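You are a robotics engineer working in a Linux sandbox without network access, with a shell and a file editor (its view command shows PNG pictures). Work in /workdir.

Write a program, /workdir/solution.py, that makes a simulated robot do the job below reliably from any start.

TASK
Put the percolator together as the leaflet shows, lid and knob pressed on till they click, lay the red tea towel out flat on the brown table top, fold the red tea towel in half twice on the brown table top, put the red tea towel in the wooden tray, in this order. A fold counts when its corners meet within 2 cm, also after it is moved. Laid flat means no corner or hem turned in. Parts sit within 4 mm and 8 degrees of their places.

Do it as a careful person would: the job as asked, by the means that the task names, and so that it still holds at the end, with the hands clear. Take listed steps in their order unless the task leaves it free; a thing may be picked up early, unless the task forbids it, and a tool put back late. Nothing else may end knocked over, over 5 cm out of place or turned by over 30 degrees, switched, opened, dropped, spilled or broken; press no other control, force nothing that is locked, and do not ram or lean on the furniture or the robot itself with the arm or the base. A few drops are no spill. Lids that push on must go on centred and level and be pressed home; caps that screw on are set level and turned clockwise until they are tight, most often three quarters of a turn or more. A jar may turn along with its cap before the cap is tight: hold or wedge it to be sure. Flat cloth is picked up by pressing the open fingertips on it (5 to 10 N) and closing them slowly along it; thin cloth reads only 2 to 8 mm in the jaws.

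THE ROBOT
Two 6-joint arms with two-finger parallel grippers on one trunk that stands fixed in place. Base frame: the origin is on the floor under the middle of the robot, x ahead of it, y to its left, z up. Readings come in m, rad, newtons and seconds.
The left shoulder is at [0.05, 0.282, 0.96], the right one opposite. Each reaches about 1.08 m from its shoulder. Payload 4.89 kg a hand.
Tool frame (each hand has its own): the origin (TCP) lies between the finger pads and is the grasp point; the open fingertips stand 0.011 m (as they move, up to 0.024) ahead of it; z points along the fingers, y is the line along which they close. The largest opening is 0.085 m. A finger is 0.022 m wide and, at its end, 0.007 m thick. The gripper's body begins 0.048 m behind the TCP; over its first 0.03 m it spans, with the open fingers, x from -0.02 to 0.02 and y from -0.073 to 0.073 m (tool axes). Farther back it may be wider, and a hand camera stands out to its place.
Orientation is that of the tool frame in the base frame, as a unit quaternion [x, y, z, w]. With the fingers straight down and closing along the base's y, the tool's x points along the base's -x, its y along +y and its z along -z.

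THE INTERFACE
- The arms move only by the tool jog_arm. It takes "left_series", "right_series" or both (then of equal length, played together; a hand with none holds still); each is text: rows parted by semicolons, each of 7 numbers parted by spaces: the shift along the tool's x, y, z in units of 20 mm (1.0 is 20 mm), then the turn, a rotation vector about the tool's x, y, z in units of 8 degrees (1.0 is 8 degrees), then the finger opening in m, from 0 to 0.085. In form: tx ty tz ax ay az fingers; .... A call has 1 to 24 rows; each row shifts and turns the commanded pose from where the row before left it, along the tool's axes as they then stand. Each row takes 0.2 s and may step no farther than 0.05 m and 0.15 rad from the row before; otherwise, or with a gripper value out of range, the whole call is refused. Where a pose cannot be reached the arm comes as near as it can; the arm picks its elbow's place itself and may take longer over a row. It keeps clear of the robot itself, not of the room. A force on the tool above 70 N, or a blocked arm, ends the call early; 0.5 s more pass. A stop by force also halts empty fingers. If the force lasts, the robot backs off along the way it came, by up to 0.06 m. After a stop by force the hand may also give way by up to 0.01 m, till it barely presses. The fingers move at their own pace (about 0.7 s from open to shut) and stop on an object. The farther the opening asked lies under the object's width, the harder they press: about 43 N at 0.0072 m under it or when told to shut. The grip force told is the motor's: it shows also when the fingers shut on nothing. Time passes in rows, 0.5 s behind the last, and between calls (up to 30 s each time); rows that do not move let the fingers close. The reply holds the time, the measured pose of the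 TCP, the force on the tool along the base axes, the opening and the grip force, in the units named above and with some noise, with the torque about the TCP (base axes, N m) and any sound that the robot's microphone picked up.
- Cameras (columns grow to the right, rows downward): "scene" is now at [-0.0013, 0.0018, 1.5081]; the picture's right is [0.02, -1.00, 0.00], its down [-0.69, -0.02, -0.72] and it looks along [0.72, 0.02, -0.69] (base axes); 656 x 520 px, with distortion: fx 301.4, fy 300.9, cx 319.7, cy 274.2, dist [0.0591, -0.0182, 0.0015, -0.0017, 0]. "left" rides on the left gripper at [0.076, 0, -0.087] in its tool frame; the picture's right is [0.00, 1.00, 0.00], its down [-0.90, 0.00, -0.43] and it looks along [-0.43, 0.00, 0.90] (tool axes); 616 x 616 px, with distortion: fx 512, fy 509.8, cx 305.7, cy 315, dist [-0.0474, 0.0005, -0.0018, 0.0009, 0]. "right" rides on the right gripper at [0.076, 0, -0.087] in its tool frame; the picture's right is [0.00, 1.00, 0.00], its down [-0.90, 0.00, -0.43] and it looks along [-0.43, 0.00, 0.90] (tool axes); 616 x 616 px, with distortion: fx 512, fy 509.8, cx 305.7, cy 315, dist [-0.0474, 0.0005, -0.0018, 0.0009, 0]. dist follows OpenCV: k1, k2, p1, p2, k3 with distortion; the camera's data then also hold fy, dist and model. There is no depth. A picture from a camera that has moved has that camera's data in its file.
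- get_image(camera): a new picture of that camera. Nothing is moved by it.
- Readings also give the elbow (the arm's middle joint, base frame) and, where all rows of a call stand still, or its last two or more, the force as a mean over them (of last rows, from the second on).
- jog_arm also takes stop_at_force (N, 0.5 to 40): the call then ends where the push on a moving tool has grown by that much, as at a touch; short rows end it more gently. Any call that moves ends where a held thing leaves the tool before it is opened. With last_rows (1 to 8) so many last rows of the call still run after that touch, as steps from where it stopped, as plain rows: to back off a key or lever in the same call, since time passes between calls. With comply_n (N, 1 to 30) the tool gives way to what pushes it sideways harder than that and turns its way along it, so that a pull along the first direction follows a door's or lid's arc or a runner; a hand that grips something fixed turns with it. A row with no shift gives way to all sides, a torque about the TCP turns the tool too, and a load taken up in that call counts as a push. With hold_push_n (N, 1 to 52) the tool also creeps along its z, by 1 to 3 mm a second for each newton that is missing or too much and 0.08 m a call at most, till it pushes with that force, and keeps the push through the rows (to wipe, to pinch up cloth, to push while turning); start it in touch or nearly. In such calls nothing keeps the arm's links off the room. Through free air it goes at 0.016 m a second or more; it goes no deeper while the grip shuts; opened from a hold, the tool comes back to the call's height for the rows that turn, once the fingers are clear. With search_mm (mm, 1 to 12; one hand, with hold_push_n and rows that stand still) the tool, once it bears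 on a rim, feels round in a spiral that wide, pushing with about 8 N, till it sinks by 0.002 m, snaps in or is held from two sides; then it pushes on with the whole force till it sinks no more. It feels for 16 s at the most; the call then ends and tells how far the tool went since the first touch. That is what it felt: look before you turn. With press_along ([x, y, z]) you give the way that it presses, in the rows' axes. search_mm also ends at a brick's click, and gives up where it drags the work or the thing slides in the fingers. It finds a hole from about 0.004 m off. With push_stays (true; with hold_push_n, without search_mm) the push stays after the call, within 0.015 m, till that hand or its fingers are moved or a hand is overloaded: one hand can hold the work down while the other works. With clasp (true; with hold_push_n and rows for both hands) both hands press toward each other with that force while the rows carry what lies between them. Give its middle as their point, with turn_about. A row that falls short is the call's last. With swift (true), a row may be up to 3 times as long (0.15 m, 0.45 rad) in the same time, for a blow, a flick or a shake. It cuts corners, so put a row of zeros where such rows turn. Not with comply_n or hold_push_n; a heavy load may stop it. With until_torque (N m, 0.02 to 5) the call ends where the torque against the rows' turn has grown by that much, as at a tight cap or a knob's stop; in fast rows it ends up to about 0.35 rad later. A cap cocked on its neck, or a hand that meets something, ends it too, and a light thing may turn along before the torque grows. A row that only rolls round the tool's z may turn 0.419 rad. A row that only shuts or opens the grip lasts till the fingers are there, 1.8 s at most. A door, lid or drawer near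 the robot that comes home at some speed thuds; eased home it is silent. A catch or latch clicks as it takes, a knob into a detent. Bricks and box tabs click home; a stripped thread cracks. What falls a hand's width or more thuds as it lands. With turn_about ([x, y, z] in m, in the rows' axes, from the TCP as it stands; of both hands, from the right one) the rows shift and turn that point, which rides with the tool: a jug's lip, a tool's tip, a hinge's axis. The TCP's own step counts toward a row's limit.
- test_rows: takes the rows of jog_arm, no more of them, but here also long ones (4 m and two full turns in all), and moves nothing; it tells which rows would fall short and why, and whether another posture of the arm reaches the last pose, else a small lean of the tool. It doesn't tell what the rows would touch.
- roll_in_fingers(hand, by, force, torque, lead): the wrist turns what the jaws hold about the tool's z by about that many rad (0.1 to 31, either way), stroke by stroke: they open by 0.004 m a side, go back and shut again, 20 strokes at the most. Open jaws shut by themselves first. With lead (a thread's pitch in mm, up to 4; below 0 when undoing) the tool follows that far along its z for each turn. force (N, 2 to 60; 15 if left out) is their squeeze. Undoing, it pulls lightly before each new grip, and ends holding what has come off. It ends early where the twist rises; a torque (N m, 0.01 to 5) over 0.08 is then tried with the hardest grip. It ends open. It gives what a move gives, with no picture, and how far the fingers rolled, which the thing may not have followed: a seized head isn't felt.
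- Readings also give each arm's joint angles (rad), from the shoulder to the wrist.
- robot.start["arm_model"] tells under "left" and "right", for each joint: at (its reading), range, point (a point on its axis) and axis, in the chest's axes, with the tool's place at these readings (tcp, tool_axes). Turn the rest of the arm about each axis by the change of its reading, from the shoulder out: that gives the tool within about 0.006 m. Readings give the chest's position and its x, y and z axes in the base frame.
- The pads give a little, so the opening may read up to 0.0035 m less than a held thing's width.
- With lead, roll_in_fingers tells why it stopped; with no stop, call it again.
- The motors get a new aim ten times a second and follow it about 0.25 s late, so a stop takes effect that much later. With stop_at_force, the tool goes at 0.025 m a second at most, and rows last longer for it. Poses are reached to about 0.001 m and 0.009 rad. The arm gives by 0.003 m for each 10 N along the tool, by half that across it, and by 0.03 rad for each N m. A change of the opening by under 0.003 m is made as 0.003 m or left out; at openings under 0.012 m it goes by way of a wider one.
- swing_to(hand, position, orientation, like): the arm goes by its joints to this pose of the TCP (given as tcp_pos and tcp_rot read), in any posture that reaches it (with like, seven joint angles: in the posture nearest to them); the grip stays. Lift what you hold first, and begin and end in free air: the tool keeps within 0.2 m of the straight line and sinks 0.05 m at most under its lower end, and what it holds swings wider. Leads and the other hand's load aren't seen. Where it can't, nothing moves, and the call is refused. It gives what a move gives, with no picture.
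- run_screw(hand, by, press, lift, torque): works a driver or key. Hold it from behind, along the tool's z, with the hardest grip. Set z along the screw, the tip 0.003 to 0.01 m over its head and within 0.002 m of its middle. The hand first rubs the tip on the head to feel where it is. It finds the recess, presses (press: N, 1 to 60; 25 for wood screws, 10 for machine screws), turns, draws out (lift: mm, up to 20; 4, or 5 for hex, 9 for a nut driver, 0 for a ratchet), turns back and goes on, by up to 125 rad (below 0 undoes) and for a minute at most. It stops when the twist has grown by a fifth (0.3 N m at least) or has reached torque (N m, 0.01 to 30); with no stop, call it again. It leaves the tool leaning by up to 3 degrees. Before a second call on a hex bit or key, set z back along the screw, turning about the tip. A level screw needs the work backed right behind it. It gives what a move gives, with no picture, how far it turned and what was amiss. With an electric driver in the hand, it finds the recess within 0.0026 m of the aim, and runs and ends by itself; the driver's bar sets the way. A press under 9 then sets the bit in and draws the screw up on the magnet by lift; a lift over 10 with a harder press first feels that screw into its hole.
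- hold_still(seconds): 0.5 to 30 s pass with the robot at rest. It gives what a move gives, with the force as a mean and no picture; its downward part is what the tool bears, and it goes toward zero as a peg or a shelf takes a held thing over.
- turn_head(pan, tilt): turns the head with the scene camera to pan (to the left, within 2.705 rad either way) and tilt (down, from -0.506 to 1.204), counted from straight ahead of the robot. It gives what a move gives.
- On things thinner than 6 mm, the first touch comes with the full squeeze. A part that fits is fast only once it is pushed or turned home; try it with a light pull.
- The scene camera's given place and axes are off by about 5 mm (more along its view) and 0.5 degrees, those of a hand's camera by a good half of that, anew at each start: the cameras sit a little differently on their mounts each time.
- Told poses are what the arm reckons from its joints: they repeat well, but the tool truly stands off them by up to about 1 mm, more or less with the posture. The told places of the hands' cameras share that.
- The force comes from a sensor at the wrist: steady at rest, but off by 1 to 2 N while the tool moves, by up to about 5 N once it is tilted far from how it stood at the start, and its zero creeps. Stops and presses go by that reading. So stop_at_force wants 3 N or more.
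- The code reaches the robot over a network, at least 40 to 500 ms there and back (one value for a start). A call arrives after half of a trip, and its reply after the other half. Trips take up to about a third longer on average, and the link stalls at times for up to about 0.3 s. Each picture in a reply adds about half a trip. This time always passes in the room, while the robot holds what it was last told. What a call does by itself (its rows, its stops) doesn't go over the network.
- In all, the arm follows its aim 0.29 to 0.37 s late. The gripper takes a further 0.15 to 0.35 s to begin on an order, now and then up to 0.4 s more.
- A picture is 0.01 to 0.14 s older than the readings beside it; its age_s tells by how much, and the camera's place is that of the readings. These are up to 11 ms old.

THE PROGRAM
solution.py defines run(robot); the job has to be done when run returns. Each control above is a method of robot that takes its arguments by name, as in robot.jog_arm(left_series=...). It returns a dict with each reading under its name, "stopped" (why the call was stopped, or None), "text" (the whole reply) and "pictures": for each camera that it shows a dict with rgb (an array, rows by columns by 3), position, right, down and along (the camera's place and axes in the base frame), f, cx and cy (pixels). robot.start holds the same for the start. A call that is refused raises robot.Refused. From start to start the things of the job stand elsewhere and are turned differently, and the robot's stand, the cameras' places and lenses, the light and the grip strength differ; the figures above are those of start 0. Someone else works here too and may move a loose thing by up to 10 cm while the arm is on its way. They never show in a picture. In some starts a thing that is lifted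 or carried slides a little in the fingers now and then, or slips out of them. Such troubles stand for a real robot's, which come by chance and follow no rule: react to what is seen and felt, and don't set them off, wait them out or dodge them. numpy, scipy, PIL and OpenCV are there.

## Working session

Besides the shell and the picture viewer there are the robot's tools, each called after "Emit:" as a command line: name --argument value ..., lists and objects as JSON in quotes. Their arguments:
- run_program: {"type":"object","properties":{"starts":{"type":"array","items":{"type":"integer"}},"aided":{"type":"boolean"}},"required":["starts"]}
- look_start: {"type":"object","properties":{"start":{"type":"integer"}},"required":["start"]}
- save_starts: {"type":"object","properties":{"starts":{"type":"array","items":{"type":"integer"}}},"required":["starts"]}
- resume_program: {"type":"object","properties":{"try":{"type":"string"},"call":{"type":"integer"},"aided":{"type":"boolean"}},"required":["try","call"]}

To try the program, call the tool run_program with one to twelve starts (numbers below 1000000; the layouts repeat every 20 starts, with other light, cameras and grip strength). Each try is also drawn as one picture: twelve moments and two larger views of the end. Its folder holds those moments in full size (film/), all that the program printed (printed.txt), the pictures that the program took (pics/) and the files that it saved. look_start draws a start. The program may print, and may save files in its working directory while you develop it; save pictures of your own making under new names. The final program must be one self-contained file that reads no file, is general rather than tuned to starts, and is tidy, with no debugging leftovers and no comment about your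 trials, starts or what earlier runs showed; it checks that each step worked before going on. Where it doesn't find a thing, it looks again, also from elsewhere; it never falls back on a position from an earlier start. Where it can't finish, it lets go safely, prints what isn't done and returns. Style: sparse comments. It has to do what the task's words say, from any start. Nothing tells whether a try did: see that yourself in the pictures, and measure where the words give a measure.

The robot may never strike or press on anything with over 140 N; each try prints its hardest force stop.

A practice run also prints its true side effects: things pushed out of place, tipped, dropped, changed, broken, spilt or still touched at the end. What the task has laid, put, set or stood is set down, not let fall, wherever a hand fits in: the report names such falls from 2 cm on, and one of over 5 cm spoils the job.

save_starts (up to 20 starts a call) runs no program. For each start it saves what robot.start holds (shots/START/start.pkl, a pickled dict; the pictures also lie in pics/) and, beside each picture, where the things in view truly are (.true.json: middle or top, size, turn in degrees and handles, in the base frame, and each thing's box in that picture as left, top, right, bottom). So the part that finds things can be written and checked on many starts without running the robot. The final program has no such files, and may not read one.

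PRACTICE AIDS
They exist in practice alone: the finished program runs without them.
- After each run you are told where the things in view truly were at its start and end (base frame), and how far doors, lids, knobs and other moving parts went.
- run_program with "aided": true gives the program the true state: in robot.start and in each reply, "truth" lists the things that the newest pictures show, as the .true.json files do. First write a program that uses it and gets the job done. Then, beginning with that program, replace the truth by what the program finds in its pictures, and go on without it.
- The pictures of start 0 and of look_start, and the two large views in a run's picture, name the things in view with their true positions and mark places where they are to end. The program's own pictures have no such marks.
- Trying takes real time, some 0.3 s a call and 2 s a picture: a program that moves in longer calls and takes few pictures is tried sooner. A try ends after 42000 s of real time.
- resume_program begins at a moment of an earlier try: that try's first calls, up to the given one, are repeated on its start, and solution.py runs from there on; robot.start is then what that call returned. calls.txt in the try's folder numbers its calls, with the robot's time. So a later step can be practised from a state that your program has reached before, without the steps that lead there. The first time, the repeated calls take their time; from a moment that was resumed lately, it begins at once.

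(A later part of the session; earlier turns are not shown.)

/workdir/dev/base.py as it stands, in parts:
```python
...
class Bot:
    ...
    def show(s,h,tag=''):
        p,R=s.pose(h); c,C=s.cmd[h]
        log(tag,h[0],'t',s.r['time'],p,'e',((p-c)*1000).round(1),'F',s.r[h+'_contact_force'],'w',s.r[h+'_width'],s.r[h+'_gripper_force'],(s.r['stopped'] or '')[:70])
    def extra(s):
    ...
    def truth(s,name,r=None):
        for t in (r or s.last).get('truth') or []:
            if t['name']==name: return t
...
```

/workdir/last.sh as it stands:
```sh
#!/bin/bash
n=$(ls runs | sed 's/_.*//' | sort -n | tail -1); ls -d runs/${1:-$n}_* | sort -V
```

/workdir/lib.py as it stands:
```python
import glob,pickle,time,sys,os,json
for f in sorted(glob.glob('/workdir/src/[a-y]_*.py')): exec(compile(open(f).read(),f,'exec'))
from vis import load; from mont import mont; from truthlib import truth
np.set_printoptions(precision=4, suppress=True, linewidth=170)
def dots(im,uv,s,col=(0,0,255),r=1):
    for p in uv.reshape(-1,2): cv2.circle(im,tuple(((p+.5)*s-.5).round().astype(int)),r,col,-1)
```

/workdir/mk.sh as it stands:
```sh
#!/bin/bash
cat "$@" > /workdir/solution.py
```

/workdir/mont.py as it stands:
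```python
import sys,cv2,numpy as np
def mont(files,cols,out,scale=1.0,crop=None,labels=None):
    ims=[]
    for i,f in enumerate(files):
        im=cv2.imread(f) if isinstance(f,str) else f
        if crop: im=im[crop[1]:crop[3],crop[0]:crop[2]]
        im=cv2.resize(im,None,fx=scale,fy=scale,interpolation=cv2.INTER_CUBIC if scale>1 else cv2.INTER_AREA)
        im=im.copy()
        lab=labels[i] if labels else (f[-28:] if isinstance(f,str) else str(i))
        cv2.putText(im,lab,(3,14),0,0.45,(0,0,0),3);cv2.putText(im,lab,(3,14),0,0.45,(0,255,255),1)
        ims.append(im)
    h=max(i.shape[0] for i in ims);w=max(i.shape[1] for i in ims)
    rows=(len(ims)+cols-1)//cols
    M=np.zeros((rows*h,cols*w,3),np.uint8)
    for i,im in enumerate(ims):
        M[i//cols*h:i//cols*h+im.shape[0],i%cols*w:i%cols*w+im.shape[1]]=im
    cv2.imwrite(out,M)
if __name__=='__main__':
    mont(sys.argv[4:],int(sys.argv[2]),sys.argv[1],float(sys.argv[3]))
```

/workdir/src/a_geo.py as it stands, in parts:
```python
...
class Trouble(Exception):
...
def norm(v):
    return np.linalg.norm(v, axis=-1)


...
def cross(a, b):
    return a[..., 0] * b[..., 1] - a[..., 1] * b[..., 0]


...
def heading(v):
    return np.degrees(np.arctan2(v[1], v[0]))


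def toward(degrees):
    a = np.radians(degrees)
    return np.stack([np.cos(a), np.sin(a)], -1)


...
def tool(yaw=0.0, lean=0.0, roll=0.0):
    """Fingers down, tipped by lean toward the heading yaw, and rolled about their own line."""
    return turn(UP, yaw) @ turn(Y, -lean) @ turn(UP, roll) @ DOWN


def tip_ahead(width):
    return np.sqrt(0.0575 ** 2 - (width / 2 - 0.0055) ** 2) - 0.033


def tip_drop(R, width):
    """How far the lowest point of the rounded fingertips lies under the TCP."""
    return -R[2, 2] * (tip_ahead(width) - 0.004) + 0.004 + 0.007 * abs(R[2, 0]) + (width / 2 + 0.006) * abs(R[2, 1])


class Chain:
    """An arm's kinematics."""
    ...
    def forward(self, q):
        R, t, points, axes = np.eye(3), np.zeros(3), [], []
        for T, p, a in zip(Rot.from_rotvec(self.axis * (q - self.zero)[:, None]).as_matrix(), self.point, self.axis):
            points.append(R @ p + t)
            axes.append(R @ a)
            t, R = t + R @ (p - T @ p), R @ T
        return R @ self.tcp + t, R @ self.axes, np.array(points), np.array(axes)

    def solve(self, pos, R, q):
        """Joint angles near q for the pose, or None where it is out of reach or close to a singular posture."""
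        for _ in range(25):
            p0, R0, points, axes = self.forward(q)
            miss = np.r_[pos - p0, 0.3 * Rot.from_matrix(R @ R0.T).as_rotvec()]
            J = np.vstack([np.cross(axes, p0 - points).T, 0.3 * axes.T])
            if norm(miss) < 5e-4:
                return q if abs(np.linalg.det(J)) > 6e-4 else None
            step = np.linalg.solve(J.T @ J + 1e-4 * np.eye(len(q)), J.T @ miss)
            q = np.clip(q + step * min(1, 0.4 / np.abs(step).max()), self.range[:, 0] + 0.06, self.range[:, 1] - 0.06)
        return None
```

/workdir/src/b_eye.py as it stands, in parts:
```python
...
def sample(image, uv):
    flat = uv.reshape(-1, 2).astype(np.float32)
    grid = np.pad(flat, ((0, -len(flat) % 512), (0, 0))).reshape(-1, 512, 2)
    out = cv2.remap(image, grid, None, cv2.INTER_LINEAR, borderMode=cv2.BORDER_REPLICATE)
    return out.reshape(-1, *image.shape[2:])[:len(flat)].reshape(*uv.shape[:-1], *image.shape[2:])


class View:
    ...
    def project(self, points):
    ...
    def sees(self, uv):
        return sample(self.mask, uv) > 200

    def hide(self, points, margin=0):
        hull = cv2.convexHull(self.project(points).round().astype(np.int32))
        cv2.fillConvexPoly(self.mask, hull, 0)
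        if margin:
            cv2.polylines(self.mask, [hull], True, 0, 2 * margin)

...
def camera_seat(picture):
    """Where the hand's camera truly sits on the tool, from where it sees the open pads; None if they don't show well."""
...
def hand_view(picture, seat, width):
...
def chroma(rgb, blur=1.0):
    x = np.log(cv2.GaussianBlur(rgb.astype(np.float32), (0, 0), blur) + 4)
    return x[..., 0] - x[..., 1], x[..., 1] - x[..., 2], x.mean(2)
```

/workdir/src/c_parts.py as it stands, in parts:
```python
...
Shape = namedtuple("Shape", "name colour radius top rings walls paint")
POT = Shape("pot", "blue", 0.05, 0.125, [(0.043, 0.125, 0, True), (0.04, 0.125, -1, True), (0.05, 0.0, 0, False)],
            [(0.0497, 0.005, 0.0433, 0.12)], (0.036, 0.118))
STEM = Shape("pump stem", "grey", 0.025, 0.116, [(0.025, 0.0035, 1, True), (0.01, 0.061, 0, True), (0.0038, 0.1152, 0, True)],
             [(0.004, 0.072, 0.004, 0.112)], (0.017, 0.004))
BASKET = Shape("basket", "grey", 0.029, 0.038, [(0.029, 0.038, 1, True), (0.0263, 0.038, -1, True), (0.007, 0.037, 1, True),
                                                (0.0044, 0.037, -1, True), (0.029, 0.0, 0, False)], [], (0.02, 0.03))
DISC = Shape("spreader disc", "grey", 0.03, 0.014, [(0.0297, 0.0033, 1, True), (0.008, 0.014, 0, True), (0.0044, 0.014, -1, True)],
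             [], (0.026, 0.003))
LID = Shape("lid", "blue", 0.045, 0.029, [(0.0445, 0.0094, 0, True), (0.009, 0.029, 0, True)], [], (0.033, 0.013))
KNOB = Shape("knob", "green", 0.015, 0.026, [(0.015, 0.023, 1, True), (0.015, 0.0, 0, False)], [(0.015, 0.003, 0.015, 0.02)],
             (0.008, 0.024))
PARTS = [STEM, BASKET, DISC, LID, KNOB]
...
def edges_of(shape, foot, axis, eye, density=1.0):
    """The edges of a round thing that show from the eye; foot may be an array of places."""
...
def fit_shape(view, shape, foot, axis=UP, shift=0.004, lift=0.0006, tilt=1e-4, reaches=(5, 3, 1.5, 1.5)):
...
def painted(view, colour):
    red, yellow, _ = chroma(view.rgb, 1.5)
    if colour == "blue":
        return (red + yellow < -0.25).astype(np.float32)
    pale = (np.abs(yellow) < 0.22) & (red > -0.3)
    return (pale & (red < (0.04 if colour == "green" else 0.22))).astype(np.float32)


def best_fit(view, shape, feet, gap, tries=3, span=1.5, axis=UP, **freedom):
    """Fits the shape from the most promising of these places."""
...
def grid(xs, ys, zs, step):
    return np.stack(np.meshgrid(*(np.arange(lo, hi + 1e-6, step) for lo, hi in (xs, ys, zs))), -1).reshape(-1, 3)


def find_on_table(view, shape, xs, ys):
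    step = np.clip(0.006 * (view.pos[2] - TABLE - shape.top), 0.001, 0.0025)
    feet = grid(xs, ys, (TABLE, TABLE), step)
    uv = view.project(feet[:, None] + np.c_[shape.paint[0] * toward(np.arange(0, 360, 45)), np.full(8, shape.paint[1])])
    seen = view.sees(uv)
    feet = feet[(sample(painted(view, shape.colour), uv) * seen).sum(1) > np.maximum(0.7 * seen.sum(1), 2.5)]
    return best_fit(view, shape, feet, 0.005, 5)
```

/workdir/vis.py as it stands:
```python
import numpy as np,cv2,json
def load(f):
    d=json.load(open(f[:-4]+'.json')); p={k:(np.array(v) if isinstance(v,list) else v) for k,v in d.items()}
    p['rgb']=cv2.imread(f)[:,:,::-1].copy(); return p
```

```bash
cd /workdir; sed -i 's/(0.04, 0.125, -1, True)/(0.0398, 0.125, -1, True)/' src/c_parts.py
cat > src/d_rig.py <<'E'


# Moving the robot

class Rig:
    def __init__(self, robot):
        self.robot, self.reply = robot, robot.start
        self.left, self.right = Hand(self, "left"), Hand(self, "right")

    def play(self, paths, **options):
        """Sends rows of (place, axes, opening) for one hand or both; True if nothing stopped them."""
        last = {hand: (hand.pos, hand.R) for hand in paths}
        count = len(next(iter(paths.values())))
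        size = int(np.ceil(count / np.ceil(count / 24)))
        for first in range(0, count, size):
            series = {}
            for hand, path in paths.items():
                rows = []
                for pos, R, hand.asked in path[first:first + size]:
                    pos0, R0 = last[hand]
                    spin = Rot.from_matrix(R0.T @ R).as_rotvec(degrees=True)
                    rows.append(" ".join("%.5f" % v for v in (*(R0.T @ (pos - pos0) / 0.02), *(spin / 8), hand.asked)))
                    last[hand] = pos, R
                series[hand.name + "_series"] = "; ".join(rows)
            self.reply = self.robot.jog_arm(**series, **options)
            if self.reply["stopped"]:
                return False
        return True

    def glide(self, routes, speed=0.22, ease=0.4, **options):
        """Leads the hands together through their waypoints (place, axes, opening); what is None or left out stays."""
        knots = {}
        for hand, route in routes.items():
            knots[hand] = [(hand.pos, hand.R, hand.asked)]
            for stop in route:
                knots[hand].append(tuple(old if new is None else new for old, new in zip(knots[hand][-1], (*stop, None, None))))
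        legs = np.max([[max(norm(b[0] - a[0]) / speed, Rot.from_matrix(a[1].T @ b[1]).magnitude() / 0.68, 1e-3)
                        for a, b in zip(k, k[1:])] for k in knots.values()], 0)
        count = int(np.ceil((legs.sum() + ease) / 0.2))
        pace = np.minimum(1, np.minimum(np.arange(count) + 0.5, count - 0.5 - np.arange(count)) * 0.2 / max(ease, 1e-3))
        pace = pace if pace.sum() * 0.2 >= legs.sum() else np.ones(count)
        along = np.interp(np.cumsum(pace) / pace.sum() * legs.sum(), np.r_[0, np.cumsum(legs)], np.arange(len(legs) + 1))
        paths = {hand: [] for hand in routes}
        for hand, k in knots.items():
            for s in along:
                i = min(int(s), len(legs) - 1)
                (p0, R0, _), (p1, R1, width) = k[i], k[i + 1]
                spin = Rot.from_rotvec(Rot.from_matrix(R0.T @ R1).as_rotvec() * (s - i)).as_matrix()
                paths[hand].append((p0 + (p1 - p0) * (s - i), R0 @ spin, width))
        return self.play(paths, **options)

    def wait(self, seconds=0.5):
        self.reply = self.robot.hold_still(seconds=seconds)

    def scene(self):
        return View(self.robot.get_image(camera="scene")["pictures"]["scene"])


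class Hand:
    def __init__(self, rig, name):
        self.rig, self.name, self.asked = rig, name, OPEN
        self.side = 1 if name == "left" else -1
        self.chain = Chain(rig.reply["arm_model"][name], np.array(rig.reply["chest position"]))
        self.seat = camera_seat(rig.reply["pictures"][name])

    def reading(self, key):
        return np.array(self.rig.reply[self.name + "_" + key], float)

    pos = property(lambda self: self.reading("tcp_pos"))
    R = property(lambda self: Rot.from_quat(self.reading("tcp_rot")).as_matrix())
    width = property(lambda self: float(self.reading("width")))
    force = property(lambda self: self.reading("contact_force"))

    def look(self):
        picture = self.rig.robot.get_image(camera=self.name)["pictures"][self.name]
        if self.seat is None and self.width > OPEN - 0.001:
            self.seat = camera_seat(picture)
        return hand_view(picture, self.seat or (MOUNT_AT, MOUNT), self.width)

    def bearing(self, xy):
        return heading(np.asarray(xy[:2]) - self.chain.point[0, :2])

    def reaches(self, *poses):
        q = self.reading("joint angles")[self.chain.used]
        for pos, R in poses:
            q = self.chain.solve(pos, R, q)
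            if q is None:
                return False
        return True

    def move(self, *route, **options):
        return self.rig.glide({self: route}, **options)

    def shift(self, by, **options):
        return self.move((self.pos + by,), **options)

    def settle(self, pos, R):
        for _ in range(3):
            if norm(self.pos - pos) < 0.00025 and Rot.from_matrix(self.R.T @ R).magnitude() < 0.004:
                break
            self.move((pos, R), speed=0.1, ease=0.2)

    def feel(self, pos, speed=0.025, force=4):
        """Goes straight toward pos; True if it got there without a touch."""
        return self.move((pos,), speed=speed, ease=0, stop_at_force=force)

    def grip(self, width):
        self.rig.play({self: [(self.pos, self.R, width)]})
        return self.width
E
cat > src/e_pot.py <<'E'


# Putting the percolator together

# grip: the width held; opening: the jaws before and after; tips: the fingertips' height over the part's foot;
# entry, seat: the height of its foot over the table where it meets its place and where it is home; press: N
Job = namedtuple("Job", "shape grip opening tips entry seat press")
JOBS = [Job(STEM, 0.008, 0.03, 0.092, 0.012, 0.004, 0), Job(BASKET, 0.014, 0.026, 0.026, 0.120, 0.065, 0),
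        Job(DISC, 0.016, 0.034, 0.005, 0.120, 0.103, 0), Job(LID, 0.018, 0.038, 0.0195, 0.125, 0.1186, 48),
        Job(KNOB, 0.03, 0.048, 0.006, 0.1476, 0.137, 48)]
STEM_END = STEM._replace(rings=STEM.rings[2:], walls=[(0.004, 0.102, 0.004, 0.114)])


def hand_balls(width):
    """The hand as balls (x, y, z, radius) in the tool frame."""
    y, tip = width / 2, tip_ahead(width)
    half = [(x, y + 0.004, z, 0.006) for x in (-0.006, 0.006) for z in (tip - 0.006, tip - 0.018)]
    half += [(0, y + 0.006, tip - 0.035, 0.014), (0, y + 0.018, tip - 0.052, 0.018), (0, 0.053, -0.065, 0.02), (0, 0.02, -0.068, 0.022)]
    middle = [(0, 0, -0.11, 0.045), (0, 0, -0.16, 0.045), (0.045, 0, -0.1, 0.02), (0.08, 0.012, -0.095, 0.022), (0.08, -0.012, -0.095, 0.022)]
    return np.array(half + [(x, -y, z, r) for x, y, z, r in half] + middle)


def clearance(pos, R, width, posts):
    """The least gap between the hand and upright posts (x, y, radius, height)."""
    balls, posts = hand_balls(width), np.array(posts)
    centres = (pos + balls[:, :3] @ R.T)[:, None]
    beside, above = norm(centres[..., :2] - posts[:, :2]) - posts[:, 2], centres[..., 2] - TABLE - posts[:, 3]
    return (np.hypot(np.maximum(beside, 0), np.maximum(above, 0)) - balls[:, 3:]).min()


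def spout_heading(view, foot):
    red, yellow, light = chroma(view.rgb)
    dark = ((light < np.median(light) - 0.3) & (np.abs(red) < 0.2) & (np.abs(yellow) < 0.2)).astype(np.float32)
    body = View.__new__(View)
    body.__dict__.update(view.__dict__, mask=view.mask.copy())
    body.hide(np.array([foot + [*(r * toward(a)), h] for a in range(0, 360, 15) for r, h in ((0.05, 0), (0.043, 0.125))]), 2)
    angles = np.arange(0, 360, 2)
    score = 0
    for image, outline in ((painted(view, "blue"), [(0.062, 0.078), (0.068, 0.088), (0.074, 0.1), (0.078, 0.11)]),
                           (dark, [(-0.058, 0.11), (-0.07, 0.11), (-0.078, 0.1), (-0.078, 0.08), (-0.078, 0.06), (-0.068, 0.04)])):
        uv = view.project(np.stack([foot + np.c_[r * toward(angles), np.full(len(angles), h)] for r, h in outline], 1))
        score = score + ((sample(image, uv) - 0.3) * body.sees(uv)).mean(1)
    return angles[ndi.gaussian_filter1d(score, 2, mode="wrap").argmax()]


class Assembly:
    def __init__(self, rig):
        self.rig, self.hand = rig, rig.right
        self.places, self.spout = {}, 0.0

    def posts(self, without):
        pot = self.places[POT.name][:2]
        posts = [(*pot, 0.05, 0.13)] + [(*(pot + r * toward(self.spout)), 0.014, 0.122) for r in (-0.078, -0.06, 0.06, 0.078)]
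        for shape in PARTS:
            if shape is not without and shape.name in self.places:
                posts.append((*self.places[shape.name][:2], shape.radius, shape.top))
        return posts

    def travel(self, pos, R, width=None, height=0.2):
        hand = self.hand
        z = max(TABLE + height, min(hand.pos[2], pos[2]))
        return hand.move((np.r_[hand.pos[:2], max(z, hand.pos[2])],), (np.r_[pos[:2], max(z, pos[2])], R, width), (pos,))

    def survey(self, wanted):
        """Looks over the table from one place after another, till the wanted things are found."""
        missing = list(wanted)
        for x, y, yaw in ((0.74, -0.3, 0), (0.76, -0.08, 0), (0.84, -0.4, 0), (0.85, -0.1, 15), (0.66, -0.2, 0), (0.76, 0.1, 20)):
            if not missing:
                break
            self.travel(at((x, y), 0.31), tool(yaw, 5), OPEN)
            view = self.hand.look()
            for shape in list(missing):
                found = find_on_table(view, shape, (0.62, 1.05), (-0.58, 0.3))
                log("survey", shape.name, found.foot, round(found.share, 2))
                if found.share > 0.64:
                    missing.remove(shape)
                    self.places[shape.name] = found.foot
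                    if shape is POT:
                        self.spout = spout_heading(view, found.foot)
        return not missing

    def held_at(self, job, foot, R):
        return foot + UP * (job.tips + tip_drop(R, job.grip))

    def plan(self, job):
        """The tool's axes for taking the part and for setting it in the pot."""
        hand, foot, pot = self.hand, self.places[job.shape.name], self.places[POT.name]
        options = []
        for lean in (10, 18, 26, 34):
            for swing in (0, 20, -20, 40, -40, 60, -60, 80, -80, 100, -100):
                R = tool(hand.bearing(foot) + swing, lean)
                gap = min(clearance(self.held_at(job, foot, R) + UP * h, R, job.opening, self.posts(job.shape)) for h in (0, 0.03, 0.06))
                options.append((lean / 10 + abs(swing) / 50 + 400 * max(0, 0.015 - gap), lean, R))
        for _, lean, R in sorted(options, key=lambda o: o[0]):
            Rp = tool(hand.bearing(pot), lean)
            if hand.reaches((self.held_at(job, foot, R), R), (self.held_at(job, foot + UP * 0.17, R), R),
                            (self.held_at(job, pot + UP * (max(job.entry, 0.125) + 0.05), Rp), Rp)):
                return R, Rp
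        raise Trouble("the %s is out of reach" % job.shape.name)

    def take(self, job):
        hand, shape = self.hand, job.shape
        for _ in range(4):
            R, Rp = self.plan(job)
            foot = self.places[shape.name]
            self.travel(at(foot, shape.top + 0.045), R, job.opening)
            found = find_on_table(hand.look(), shape, foot[0] + np.array([-0.02, 0.02]), foot[1] + np.array([-0.02, 0.02]))
            log("hover", shape.name, found.foot, round(found.share, 2))
            if found.share < 0.6:
                if not self.survey([shape]):
                    break
                continue
            self.places[shape.name] = found.foot
            grasp = self.held_at(job, found.foot, R)
            above = np.r_[grasp[:2], TABLE + shape.top + 0.004 + tip_drop(R, job.opening)]
            hand.move((above, R))
            hand.settle(above, R)
            ok = hand.feel(grasp)
            log("down", ok, (hand.pos - grasp) * 1000, hand.force)
            width = hand.grip(0)
            log("grip", width, hand.reading("gripper_force"), hand.force)
            if abs(width - job.grip) < 0.005:
                return Rp, hand.R.T @ (found.foot - hand.pos), hand.R.T @ UP
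            hand.grip(job.opening)
        raise Trouble("the %s could not be picked up" % shape.name)

    def fit(self, job):
        hand, shape = self.hand, job.shape
        R, foot, axis = self.take(job)
        del self.places[shape.name]
        pot = self.places[POT.name]
        over = pot + UP * (max(job.entry, 0.125) + 0.045) - R @ foot
        ok = self.travel(over, R, height=over[2] - TABLE)
        log("carried", ok, hand.width, hand.force, (hand.pos - over) * 1000)
        view = hand.look()
        held = fit_shape(view, shape, view.tool_pos + view.tool_R @ foot, view.tool_R @ axis, 0.002, 0.002, 0.03)
        log("held", (view.tool_R.T @ (held.foot - view.tool_pos) - foot) * 1000, held.axis, round(held.share, 2))
        foot, axis = view.tool_R.T @ (held.foot - view.tool_pos), view.tool_R.T @ held.axis
        view.hide(edges_of(shape, held.foot, held.axis, view.pos)[0], 3)
        found = best_fit(view, POT if shape is not KNOB else LID, grid(*[(c - 0.01, c + 0.01) for c in pot[:2]], [TABLE + (0.1186 if shape is KNOB else 0)] * 2, 0.001), 0.003, lift=0.002)
        log("pot", found.foot, round(found.share, 2), (found.foot - pot) * 1000)
        aim = found.foot.copy()
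        floor = found.foot[2] - (0.1186 if shape is KNOB else 0)
        self.places[POT.name] = at(aim)
        if shape in (BASKET, DISC):
            end = best_fit(view, STEM_END, grid(*[(c - 0.004, c + 0.004) for c in aim[:2]], [floor + 0.004] * 2, 0.0004), 0.001, span=0.7, lift=1e-5, reaches=(2, 1.5))
            log("stem end", (end.foot - aim) * 1000, round(end.share, 2))
            aim = end.foot
        upright = Rot.align_vectors([UP], [R @ axis])[0].as_matrix() @ R

        def place(height):
            return np.r_[aim[:2], floor + height] - upright @ foot

        hand.move((place(job.entry + 0.005), upright), speed=0.1)
        hand.settle(place(job.entry + 0.005), upright)
        log("entry", (hand.pos - place(job.entry + 0.005)) * 1000, hand.force)
        hand.look()
        ok = hand.feel(place(job.entry - 0.006), 0.005)
        log("in", ok, (hand.pos - place(0)) * 1000, hand.force)
        if ok:
            ok = hand.feel(place(job.seat + 0.004)) and hand.feel(place(job.seat - 0.006), 0.005) if job.entry - job.seat > 0.012 else hand.feel(place(job.seat - 0.006), 0.005)
            log("seat", ok, (hand.pos - place(0)) * 1000, hand.force)
        if job.press:
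            for push in (25, job.press):
                self.rig.play({hand: [(hand.pos, hand.R, 0)] * 8}, hold_push_n=push, press_along=list(-hand.R[2]))
                log("press", (hand.pos - place(0)) * 1000, hand.force, hand.width)
        hand.look()
        hand.grip(job.grip + 0.008)
        hand.move((np.r_[hand.pos[:2], TABLE + max(0.125, job.seat + shape.top) + 0.06],))
        view = hand.look()
        log("truth", TRUTH(shape))

    def run(self):
        if not self.survey([POT] + PARTS):
            raise Trouble("not all of the percolator's parts were found")
        log("spout", self.spout)
        for job in JOBS:
            log("==", job.shape.name)
            self.fit(job)
E
cat > dev/dbg.py <<'E'


np.set_printoptions(precision=4, suppress=True, linewidth=200)
_log = open('log.txt', 'w')
_state = {}
def log(*a): print('%5.1f' % _state.get('time', 0), *a, file=_log, flush=True)
_N={'pot':'percolator pot','pump stem':'pump stem','basket':'grounds basket','spreader disc':'spreader disc','lid':'percolator lid','knob':'lid knob'}
def TRUTH(s):
    t=_state.get('truth',{}).get(_N.get(getattr(s,'name',None),s))
    return t and {k:t[k] for k in('centre','tilt','foot_top_z','own_corners','lies_open') if k in t}
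class Spy:
    def __init__(s, robot): s._r=robot; s.start=robot.start; s.Refused=robot.Refused; s.n=0
    def __getattr__(s, k):
        f=getattr(s._r,k)
        def g(**kw):
            r=f(**kw); s.n+=1
            if 'time' in r: _state['time']=r['time']
            for t in r.get('truth') or []: _state.setdefault('truth',{})[t['name']]=t
            if k=='get_image': log('  pic',s.n,kw['camera'])
            else:
                ex=[l[:160] for l in r['text'].split('\n') if l and not l.startswith(('left_','right_','time','chest','head','left joints','right joints'))]
                if ex: log('  !!',s.n,ex)
            return r
        return g
E
cat > dev/r1.py <<'E'
def run(robot):
    rig=Rig(Spy(robot))
    try: Assembly(rig).run()
    except Trouble as e: print(e)
E
./mk.sh src/[a-e]_*.py dev/dbg.py dev/r1.py
cat > t5.py <<'E'
exec(open('lib.py').read())
for i in range(20):
    p=load(f'shots/{i}/pics/000_right.png'); v=hand_view(p,camera_seat(p),0.085); T=truth(i)
    f=find_on_table(v,POT,(.62,1.03),(-.56,.15))
    if f.share>.6: print(i,(spout_heading(v,f.foot)-T['percolator pot']['yaw'])%360,end=' | ')
d=pickle.load(open('shots/0/start.pkl','rb')); c=Chain(d['arm_model']['right'],np.array(d['chest position'])); q=np.array(d['right_joint angles'])[c.used]
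print(c.point[0], c.range)
for x in(.6,.8,.88,.9,.92,.93,.94,.95):
    q1=c.solve(np.array([x,-.19,.8]),tool(15,0),q)
    if q1 is None: print(x,None); continue
    p0,R0,P,A=c.forward(q1); print(x,q1,np.linalg.det(np.vstack([np.cross(A,p0-P).T,.3*A.T])))
E
python t5.py
```

```text
0 0.0 | 1 179.0 | 2 181.0 | 4 0.0 | 6 181.0 | 7 182.0 | 8 179.0 | 9 181.0 | 10 181.0 | 11 179.0 | 12 8.0 | 13 180.0 | 15 182.0 | 16 179.0 | 17 147.0 | 18 183.0 | 19 176.0 | [ 0.0601 -0.42    0.9601] [[-2.9671  2.9671]
 [-1.6581  1.9548]
 [ 0.0349  2.8623]
 [-1.1519  4.7648]
 [-2.9671  2.9671]
 [-3.0543  3.0543]]
0.6 [ 0.1723  0.5084  1.8926  2.4011  1.5708 -0.0896] 0.0024381204529162668
0.8 [ 0.1276  0.8626  1.2275  2.0902  1.5708 -0.1343] 0.0032328652241457177
0.88 [ 0.1155  1.0568  0.844   1.9009  1.5708 -0.1464] 0.0028277334529526904
0.9 [ 0.1128  1.1188  0.7196  1.8386  1.5708 -0.1491] 0.0025516198511536755
0.92 [ 0.1102  1.1921  0.5719  1.7643  1.5708 -0.1517] 0.002142288687847057
0.93 [ 0.109   1.2389  0.4766  1.7157  1.5708 -0.1529] 0.001837203916710012
0.94 [ 0.1078  1.2944  0.3634  1.658   1.5708 -0.1541] 0.0014389478614586031
0.95 [ 0.1066  1.3785  0.1905  1.5693  1.5708 -0.1553] 0.0007753089325139365
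```

```bash
cd /workdir; python - <<'E'
s=open('src/a_geo.py').read()
s=s.replace("return q if abs(np.linalg.det(J)) > 6e-4 else None","return q if abs(q[2]) > 0.3 and abs(np.sin(q[4])) > 0.3 else None")
open('src/a_geo.py','w').write(s)
E
./mk.sh src/[a-e]_*.py dev/dbg.py dev/r1.py
```

```text
(no output)
```

Emit:
run_program --starts '[2,4]' --aided true

```text
start 2: the program ran to its end; ended at 194 s after 117 calls; force stops 0; side effects: none; picture: runs/008_start2/film.png
truly, at the start (base frame, m): percolator pot middle [0.853, -0.156, 0.802], turned 73.0 degrees; pump stem middle [0.789, -0.314, 0.798], turned -2.0 degrees; grounds basket middle [0.666, -0.345, 0.759], turned -71.0 degrees; spreader disc middle [0.729, -0.121, 0.747], turned 3.0 degrees; percolator lid middle [0.767, -0.409, 0.754], turned 93.0 degrees; lid knob middle [0.695, -0.249, 0.753], turned 179.0 degrees; red tea towel middle [0.868, 0.134, 0.762], its own corners [[0.782, 0.153, 0.741], [0.883, 0.175, 0.741], [1.019, 0.17, 0.742], [0.856, 0.062, 0.741]], 21% lying open; wooden tray inside top [0.845, 0.449, 0.744], turned -118.0 degrees
truly, at the end (base frame, m): percolator pot middle [0.853, -0.156, 0.802], turned 73.0 degrees; spreader disc middle [0.851, -0.158, 0.85], turned -3.0 degrees; percolator lid middle [0.853, -0.159, 0.873], turned 110.0 degrees; lid knob middle [0.853, -0.159, 0.89], turned -180.0 degrees; red tea towel middle [0.868, 0.134, 0.762], its own corners [[0.782, 0.153, 0.741], [0.883, 0.175, 0.741], [1.019, 0.17, 0.742], [0.856, 0.062, 0.741]], 21% lying open; wooden tray inside top [0.845, 0.449, 0.744], turned -118.0 degrees; leaflet middle [1.114, -0.295, 0.873], turned -88.0 degrees

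start 4: the program ran to its end; ended at 173 s after 114 calls; force stops 0; side effects: none; picture: runs/008_start4/film.png
truly, at the start (base frame, m): percolator pot middle [0.918, -0.2, 0.802], turned 0.0 degrees; pump stem middle [0.782, -0.187, 0.798], turned 70.0 degrees; grounds basket middle [0.681, -0.153, 0.759], turned -124.0 degrees; spreader disc middle [0.783, -0.071, 0.747], turned 100.0 degrees; percolator lid middle [0.924, -0.329, 0.754], turned -103.0 degrees; lid knob middle [0.689, -0.059, 0.753], turned 56.0 degrees; red tea towel middle [0.903, 0.127, 0.761], its own corners [[0.816, 0.131, 0.741], [0.91, 0.17, 0.743], [1.046, 0.158, 0.741], [0.904, 0.023, 0.742]], 24% lying open; brown table top top [0.91, 0.1, 0.74], turned -90.0 degrees; wooden tray inside top [0.914, 0.404, 0.744], turned -111.0 degrees
truly, at the end (base frame, m): percolator pot middle [0.918, -0.2, 0.802], turned 0.0 degrees; percolator lid middle [0.915, -0.2, 0.873], turned -116.0 degrees; lid knob middle [0.915, -0.2, 0.89], turned 37.0 degrees; red tea towel middle [0.903, 0.127, 0.761], its own corners [[0.816, 0.131, 0.741], [0.91, 0.17, 0.743], [1.046, 0.158, 0.741], [0.904, 0.023, 0.742]], 24% lying open; brown table top top [0.91, 0.1, 0.74], turned -90.0 degrees; wooden tray inside top [0.914, 0.404, 0.744], turned -111.0 degrees; leaflet middle [1.117, -0.319, 0.873], turned -90.0 degrees
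```

```bash
cd /workdir; cat $(./last.sh | head -1)/log.txt | cut -c1-260
```

```text
  2.6   pic 2 right
  2.6 survey pot [ 0.8544 -0.1568  0.7398] 0.89
  2.6 survey pump stem [ 0.7905 -0.3129  0.7401] 0.78
  2.6 survey basket [ 0.6678 -0.3443  0.7402] 0.94
  2.6 survey spreader disc [ 0.7303 -0.12    0.7402] 1.0
  2.6 survey lid [ 0.7685 -0.4072  0.7404] 0.95
  2.6 survey knob [ 0.6964 -0.2473  0.74  ] 0.95
  2.6 spout 254
  2.6 == pump stem
  6.7   pic 4 right
  6.7 hover pump stem [ 0.7898 -0.313   0.7399] 0.83
 14.9 down True [-0.1944 -0.4359 -0.127 ] [0.  0.4 0. ]
 16.6 grip 0.0079 52.0 [ 0.   0.2 -0.1]
 19.5 carried True 0.0079 [ 0.7  0.3 -0.3] [ 0.4478  0.4797 -0.0647]
 19.5   pic 12 right
 19.5 held [ 0.4953  0.2092 -0.6382] [-0.0042  0.0052  1.    ] 0.76
 19.5 pot [ 0.853  -0.1578  0.7403] 0.81 [-1.4085 -0.915   0.5379]
 27.1 entry [ 0.225  -0.3319  0.2438] [-0.1  0.1  0.3]
 27.1   pic 17 right
 31.0 in True [-0.775  -0.5319  6.1438] [0.4 0.1 1. ]
 33.0   !! 19 ["stopped in row 6 (right hand): the force on the tool changed by as much as was asked; the commanded pose now lies on the row's line, as far along as the tool go"]
 33.0 seat False [-0.575  -0.9319  4.5438] [ 0.8 -0.2  1.2]
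 33.0   pic 20 right
 36.7   pic 23 right
 36.7 truth {'centre': [0.852, -0.158, 0.802], 'tilt': 0, 'foot_top_z': [0.744, 0.86]}
 36.7 == basket
 40.4   pic 25 right
 40.4 hover basket [0. 0. 0.] 0.0
 43.5   pic 27 right
 43.5 survey basket [ 0.6816 -0.4083  0.7401] 0.91
 47.1   pic 29 right
 47.1 hover basket [ 0.6803 -0.4087  0.7405] 1.0
 55.2   !! 34 ["stopped in row 3 (right hand): the force on the tool changed by as much as was asked; the commanded pose now lies on the row's line, as far along as the tool go"]
 55.2 down False [ 0.3346 -0.1313  2.7463] [-0.2 -0.6  0.4]
 57.0 grip 0.0132 51.6 [-0.1 -0.6  0.2]
 60.7 carried True 0.0132 [-0.1 -0.3 -0.3] [-0.5217  0.4854 -0.232 ]
 60.7   pic 37 right
 60.7 held [ 0.5339 -0.0163  0.0782] [ 0.0024 -0.0091  1.    ] 0.86
 60.7 pot [ 0.8528 -0.1576  0.7405] 0.7 [-0.2124  0.1241  0.4812]
 60.7 stem end [-2.9972 -0.2691  4.    ] 0.85
 68.1 entry [ 0.4097 -0.4483  0.217 ] [-0.4 -0.3  0.3]
 68.1   pic 42 right
 72.7 in True [ -1.0903   1.0517 114.317 ] [0.6 0.4 0.7]
 78.1   !! 45 ["stopped in row 8 (right hand): the force on the tool changed by as much as was asked; the commanded pose now lies on the row's line, as far along as the tool go"]
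 78.1 seat False [ 1.1097 -0.3483 64.817 ] [0.2 0.2 1.6]
 78.1   pic 46 right
 81.8   pic 49 right
 81.8 truth {'centre': [0.851, -0.159, 0.824], 'tilt': 0, 'foot_top_z': [0.805, 0.843]}
 81.8 == spreader disc
 85.0   pic 51 right
 85.0 hover spreader disc [ 0.7291 -0.1205  0.7406] 0.86
 92.6 down True [-0.1293  0.0707 -0.0735] [-0.5  0.6  0.6]
 94.3 grip 0.0147 51.8 [-0.3  0.5  0.6]
 97.1 carried True 0.0147 [-0.2  0.4  0. ] [ 1.0994 -0.8815 -0.0771]
 97.1   pic 59 right
 97.1 held [0.7082 0.0367 0.2169] [ 0.002  -0.0063  1.    ] 0.75
 97.1 pot [ 0.8527 -0.1579  0.7404] 0.71 [-0.1159 -0.2614  0.3672]
 97.1 stem end [-2.4334 -0.3086  4.    ] 0.69
103.7 entry [-0.3516 -0.3858  0.1187] [-0.5 -0.2 -0.7]
103.7   pic 64 right
107.5 in True [  0.7484  -0.3858 114.5187] [0.4 0.1 0.6]
111.2   !! 67 ["stopped in row 7 (right hand): the force on the tool changed by as much as was asked; the commanded pose now lies on the row's line, as far along as the tool go"]
111.2 seat False [  0.4484   0.0142 103.0187] [-0.3  0.1  1.2]
111.2   pic 68 right
114.9   pic 71 right
114.9 truth {'centre': [0.851, -0.158, 0.85], 'tilt': 0, 'foot_top_z': [0.843, 0.857]}
114.9 == lid
118.8   pic 73 right
118.8 hover lid [ 0.7673 -0.4076  0.7404] 0.97
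126.5 down True [0.3085 0.4786 0.792 ] [-0.2 -0.8  0.2]
128.2 grip 0.02 51.6 [-0.3 -0.5  0.7]
132.4 carried True 0.02 [-0.2 -0.1 -0.5] [-0.1657  0.1067 -1.0913]
132.4   pic 81 right
132.4 held [0.0086 0.44   0.4898] [-0.0002 -0.0069  1.    ] 0.89
132.4 pot [ 0.8527 -0.1579  0.7402] 0.69 [-0.0319  0.028   0.2367]
139.8 entry [-0.7523  0.3522 -0.1117] [ 0.7  0.6 -0.4]
139.8   pic 86 right
143.3 in True [  0.1477  -0.6478 119.0883] [ 0.3 -0.5  0.1]
144.9   !! 88 ["stopped in row 4 (right hand): the force on the tool changed by as much as was asked; the commanded pose now lies on the row's line, as far along as the tool go"]
144.9 seat False [  0.1477  -0.6478 119.0883] [ 0.2 -0.2  1.2]
147.4   !! 89 ['heard: snap']
147.4 press [ -0.0523  -0.9478 117.7883] [-7.  -1.9 24.4] 0.02
150.0 press [  0.3477  -1.0478 115.9883] [-9.2 -2.2 47.7] 0.02
150.0   pic 91 right
155.0   pic 94 right
155.0 truth {'centre': [0.853, -0.159, 0.873], 'tilt': 0, 'foot_top_z': [0.858, 0.887]}
155.0 == knob
158.5   pic 96 right
158.5 hover knob [ 0.6956 -0.2476  0.7401] 0.98
166.6 down True [ 0.1325 -0.1192 -0.1783] [ 0.3 -0.4  0.6]
168.3 grip 0.0288 51.6 [0.1 0.  0.8]
171.4 carried True 0.0293 [ 0.  -0.2  0.3] [ 0.2012 -0.6475 -0.3462]
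171.4   pic 104 right
171.4 held [ 0.4713 -0.2664  0.9484] [0.017  0.0012 0.9999] 0.6
171.4 pot [ 0.8527 -0.1579  0.8587] 0.99 [  0.0383  -0.0815 118.7166]
177.6 entry [ 0.3054  0.0561 -0.0815] [-0.6 -0.6  0.2]
177.6   pic 109 right
181.2 in True [ -0.1946  -0.2439 141.2185] [0.  0.7 0. ]
183.3   !! 111 ["stopped in row 7 (right hand): the force on the tool changed by as much as was asked; the commanded pose now lies on the row's line, as far along as the tool go"]
183.3 seat False [  0.1054  -0.6439 138.8185] [-0.3  0.4  0.9]
185.9 press [  0.0054  -0.6439 138.0185] [-4.7 -0.7 24. ] 0.0293
188.5   !! 113 ['heard: snap']
188.5 press [  0.7054  -0.4439 130.1185] [-5.4 -2.  45. ] 0.0293
188.5   pic 114 right
193.7   pic 117 right
193.7 truth {'centre': [0.853, -0.159, 0.89], 'tilt': 0, 'foot_top_z': [0.877, 0.903]}
```

```bash
cd /workdir; grep -v "pic \|stopped in" runs/008_start4/log.txt | cut -c1-160 | sed -n '8,100p'; f=($(ls runs/008_start2/pics/*right.png | tail -n +2)); echo ${#f[@]}; python mont.py v/a.png 5 0.5 ${f[@]:1:5} ${f[@]:8:20}; head -30 runs/008_start2/calls.txt | cut -c1-100
```

```text
  7.8 spout 180
  7.8 == pump stem
 10.8 hover pump stem [ 0.7831 -0.1865  0.7401] 0.82
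 18.4 down True [ 0.2303  0.5205 -0.2178] [-1.  -1.1  0.2]
 20.0 grip 0.0079 46.7 [-1.3 -1.5  0. ]
 22.6 carried True 0.0079 [ 0.3 -1.   0. ] [-0.0969 -0.0371  0.6842]
 22.6 held [ 1.0754  0.754  -0.458 ] [-0.0033 -0.0012  1.    ] 0.65
 22.6 pot [ 0.9166 -0.1994  0.7406] 0.85 [-2.0036 -0.7462  0.8583]
 29.7 entry [ 0.3653 -0.25    0.5923] [-2.1 -2.  -0.5]
 33.2 in True [-0.5347 -0.45    6.2923] [-0.7 -0.6  0.3]
 35.4 seat False [-0.5347 -0.15    3.7923] [-0.1 -0.8  0.9]
 38.7 truth {'centre': [0.916, -0.2, 0.802], 'tilt': 0, 'foot_top_z': [0.744, 0.86]}
 38.7 == basket
 42.1 hover basket [ 0.6827 -0.1531  0.7404] 0.95
 49.7 down False [-0.0261  0.7582  2.4658] [-1.2 -0.7  0.1]
 51.2 grip 0.0137 46.7 [-1.  -1.  -0.4]
 54.5 carried True 0.0137 [-1.  -1.3 -0.4] [ 0.2704 -0.1363 -0.6517]
 54.5 held [0.5168 0.6838 0.0659] [-0.0067 -0.0055  1.    ] 0.84
 54.5 pot [ 0.9164 -0.1997  0.7406] 0.8 [-0.2043 -0.2461  0.6029]
 54.5 stem end [-2.5514 -1.1012  4.    ] 0.71
 60.5 entry [ 0.0868 -0.587  -0.1029] [-1.  -0.9 -0.2]
 63.8 in True [ -0.3132   0.613  113.6971] [-0.8 -0.6  0.1]
 69.0 seat False [-0.0132 -0.187  64.6971] [-1.  -1.2  0.9]
 72.1 truth {'centre': [0.914, -0.201, 0.824], 'tilt': 0, 'foot_top_z': [0.805, 0.843]}
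 72.1 == spreader disc
 75.2 hover spreader disc [ 0.7835 -0.0702  0.7407] 0.84
 82.3 down True [-0.2971  0.1183  0.1584] [-0.4 -0.9 -0.3]
 83.7 grip 0.0149 46.7 [-0.4 -0.7 -0.1]
 86.8 carried True 0.0149 [-1.2 -1.5  0.1] [ 0.1672  0.8875 -0.0101]
 86.8 held [0.6984 0.0589 0.1611] [0.0031 0.0007 1.    ] 0.71
 86.8 pot [ 0.9163 -0.1996  0.7405] 0.79 [-0.0375  0.126   0.4868]
 86.8 stem end [-0.3459 -0.3958  4.    ] 0.8
 92.8 entry [ 0.0313 -0.4929 -0.6777] [-0.8 -0.9 -1. ]
 96.1 in True [  0.2313  -0.3929 115.0223] [-0.7 -0.6  0.7]
 99.8 seat False [  0.0313  -0.2929 102.9223] [-0.8 -1.1  0.8]
103.1 truth {'centre': [0.915, -0.201, 0.85], 'tilt': 0, 'foot_top_z': [0.843, 0.857]}
103.1 == lid
106.1 hover lid [ 0.9254 -0.3285  0.7407] 0.96
113.1 down True [-0.2104  0.2456 -0.3173] [-1.1 -2.1  0.1]
114.8 grip 0.0196 46.9 [-1.4 -1.8  0.5]
117.4 carried True 0.0196 [-0.8 -1.3 -0.6] [-0.0388  0.0861 -0.7827]
117.4 held [0.7597 0.2899 0.442 ] [ 0.007  -0.0017  1.    ] 0.92
117.4 pot [ 0.9166 -0.1994  0.7403] 0.71 [0.2735 0.2163 0.2546]
123.2 entry [0.2464 0.157  0.4922] [-0.6 -0.2 -1.9]
126.7 in True [ -0.6536  -0.143  119.7922] [-1.1 -1.  -1.2]
128.4 seat False [ -0.8536  -0.043  118.9922] [-0.9 -1.2  0.8]
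130.8   !! 87 ['heard: snap']
130.8 press [ -1.3536   0.057  117.3922] [-8.1 -2.8 23.2] 0.0196
133.3 press [ -1.3536   0.057  116.8922] [-8.2 -3.3 48.5] 0.0196
137.5 truth {'centre': [0.915, -0.2, 0.873], 'tilt': 0, 'foot_top_z': [0.858, 0.887]}
137.5 == knob
141.0 hover knob [ 0.6904 -0.0586  0.7402] 1.0
148.5 down True [0.0995 0.2674 0.5382] [-0.9 -1.2  0.6]
150.8 grip 0.0295 47.0 [-0.8 -1.2  0.7]
154.3 carried True 0.0295 [-1.6 -0.7 -0.5] [-0.0298 -0.9179 -0.4635]
154.3 held [0.8671 0.2383 0.4153] [-0.0009 -0.0053  1.    ] 0.47
154.3 pot [ 0.9164 -0.1997  0.8588] 0.96 [ -0.1725  -0.3254 118.8113]
160.0 entry [ 0.0333 -0.3942 -0.1373] [-0.2 -1.2 -0.3]
163.3 in False [ -0.6667   0.0058 144.0627] [-1.4 -0.3 -0.3]
165.7   !! 109 ['heard: snap']
165.7 press [ -0.6667   0.1058 136.3627] [-7.7  0.2 24.3] 0.0295
168.2 press [  0.2333   0.4058 129.5627] [-8.4 -0.7 48.5] 0.0295
172.4 truth {'centre': [0.915, -0.2, 0.89], 'tilt': 0, 'foot_top_z': [0.877, 0.903]}
28
1 2.6 s jog_arm
2 2.9 s get_image
3 6.7 s jog_arm
4 7.0 s get_image
5 8.8 s jog_arm
6 10.1 s jog_arm
7 11.5 s jog_arm
8 12.8 s jog_arm
9 14.9 s jog_arm
10 16.6 s jog_arm
11 19.5 s jog_arm
12 19.9 s get_image
13 23.1 s jog_arm
14 24.4 s jog_arm
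15 25.8 s jog_arm
16 27.1 s jog_arm
17 27.4 s get_image
18 31.0 s jog_arm
19 33.0 s jog_arm
20 33.3 s get_image
21 34.9 s jog_arm
22 36.7 s jog_arm
23 37.0 s get_image
24 40.4 s jog_arm
25 40.7 s get_image
26 43.5 s jog_arm
27 43.8 s get_image
28 47.1 s jog_arm
29 47.5 s get_image
30 49.4 s jog_arm
```

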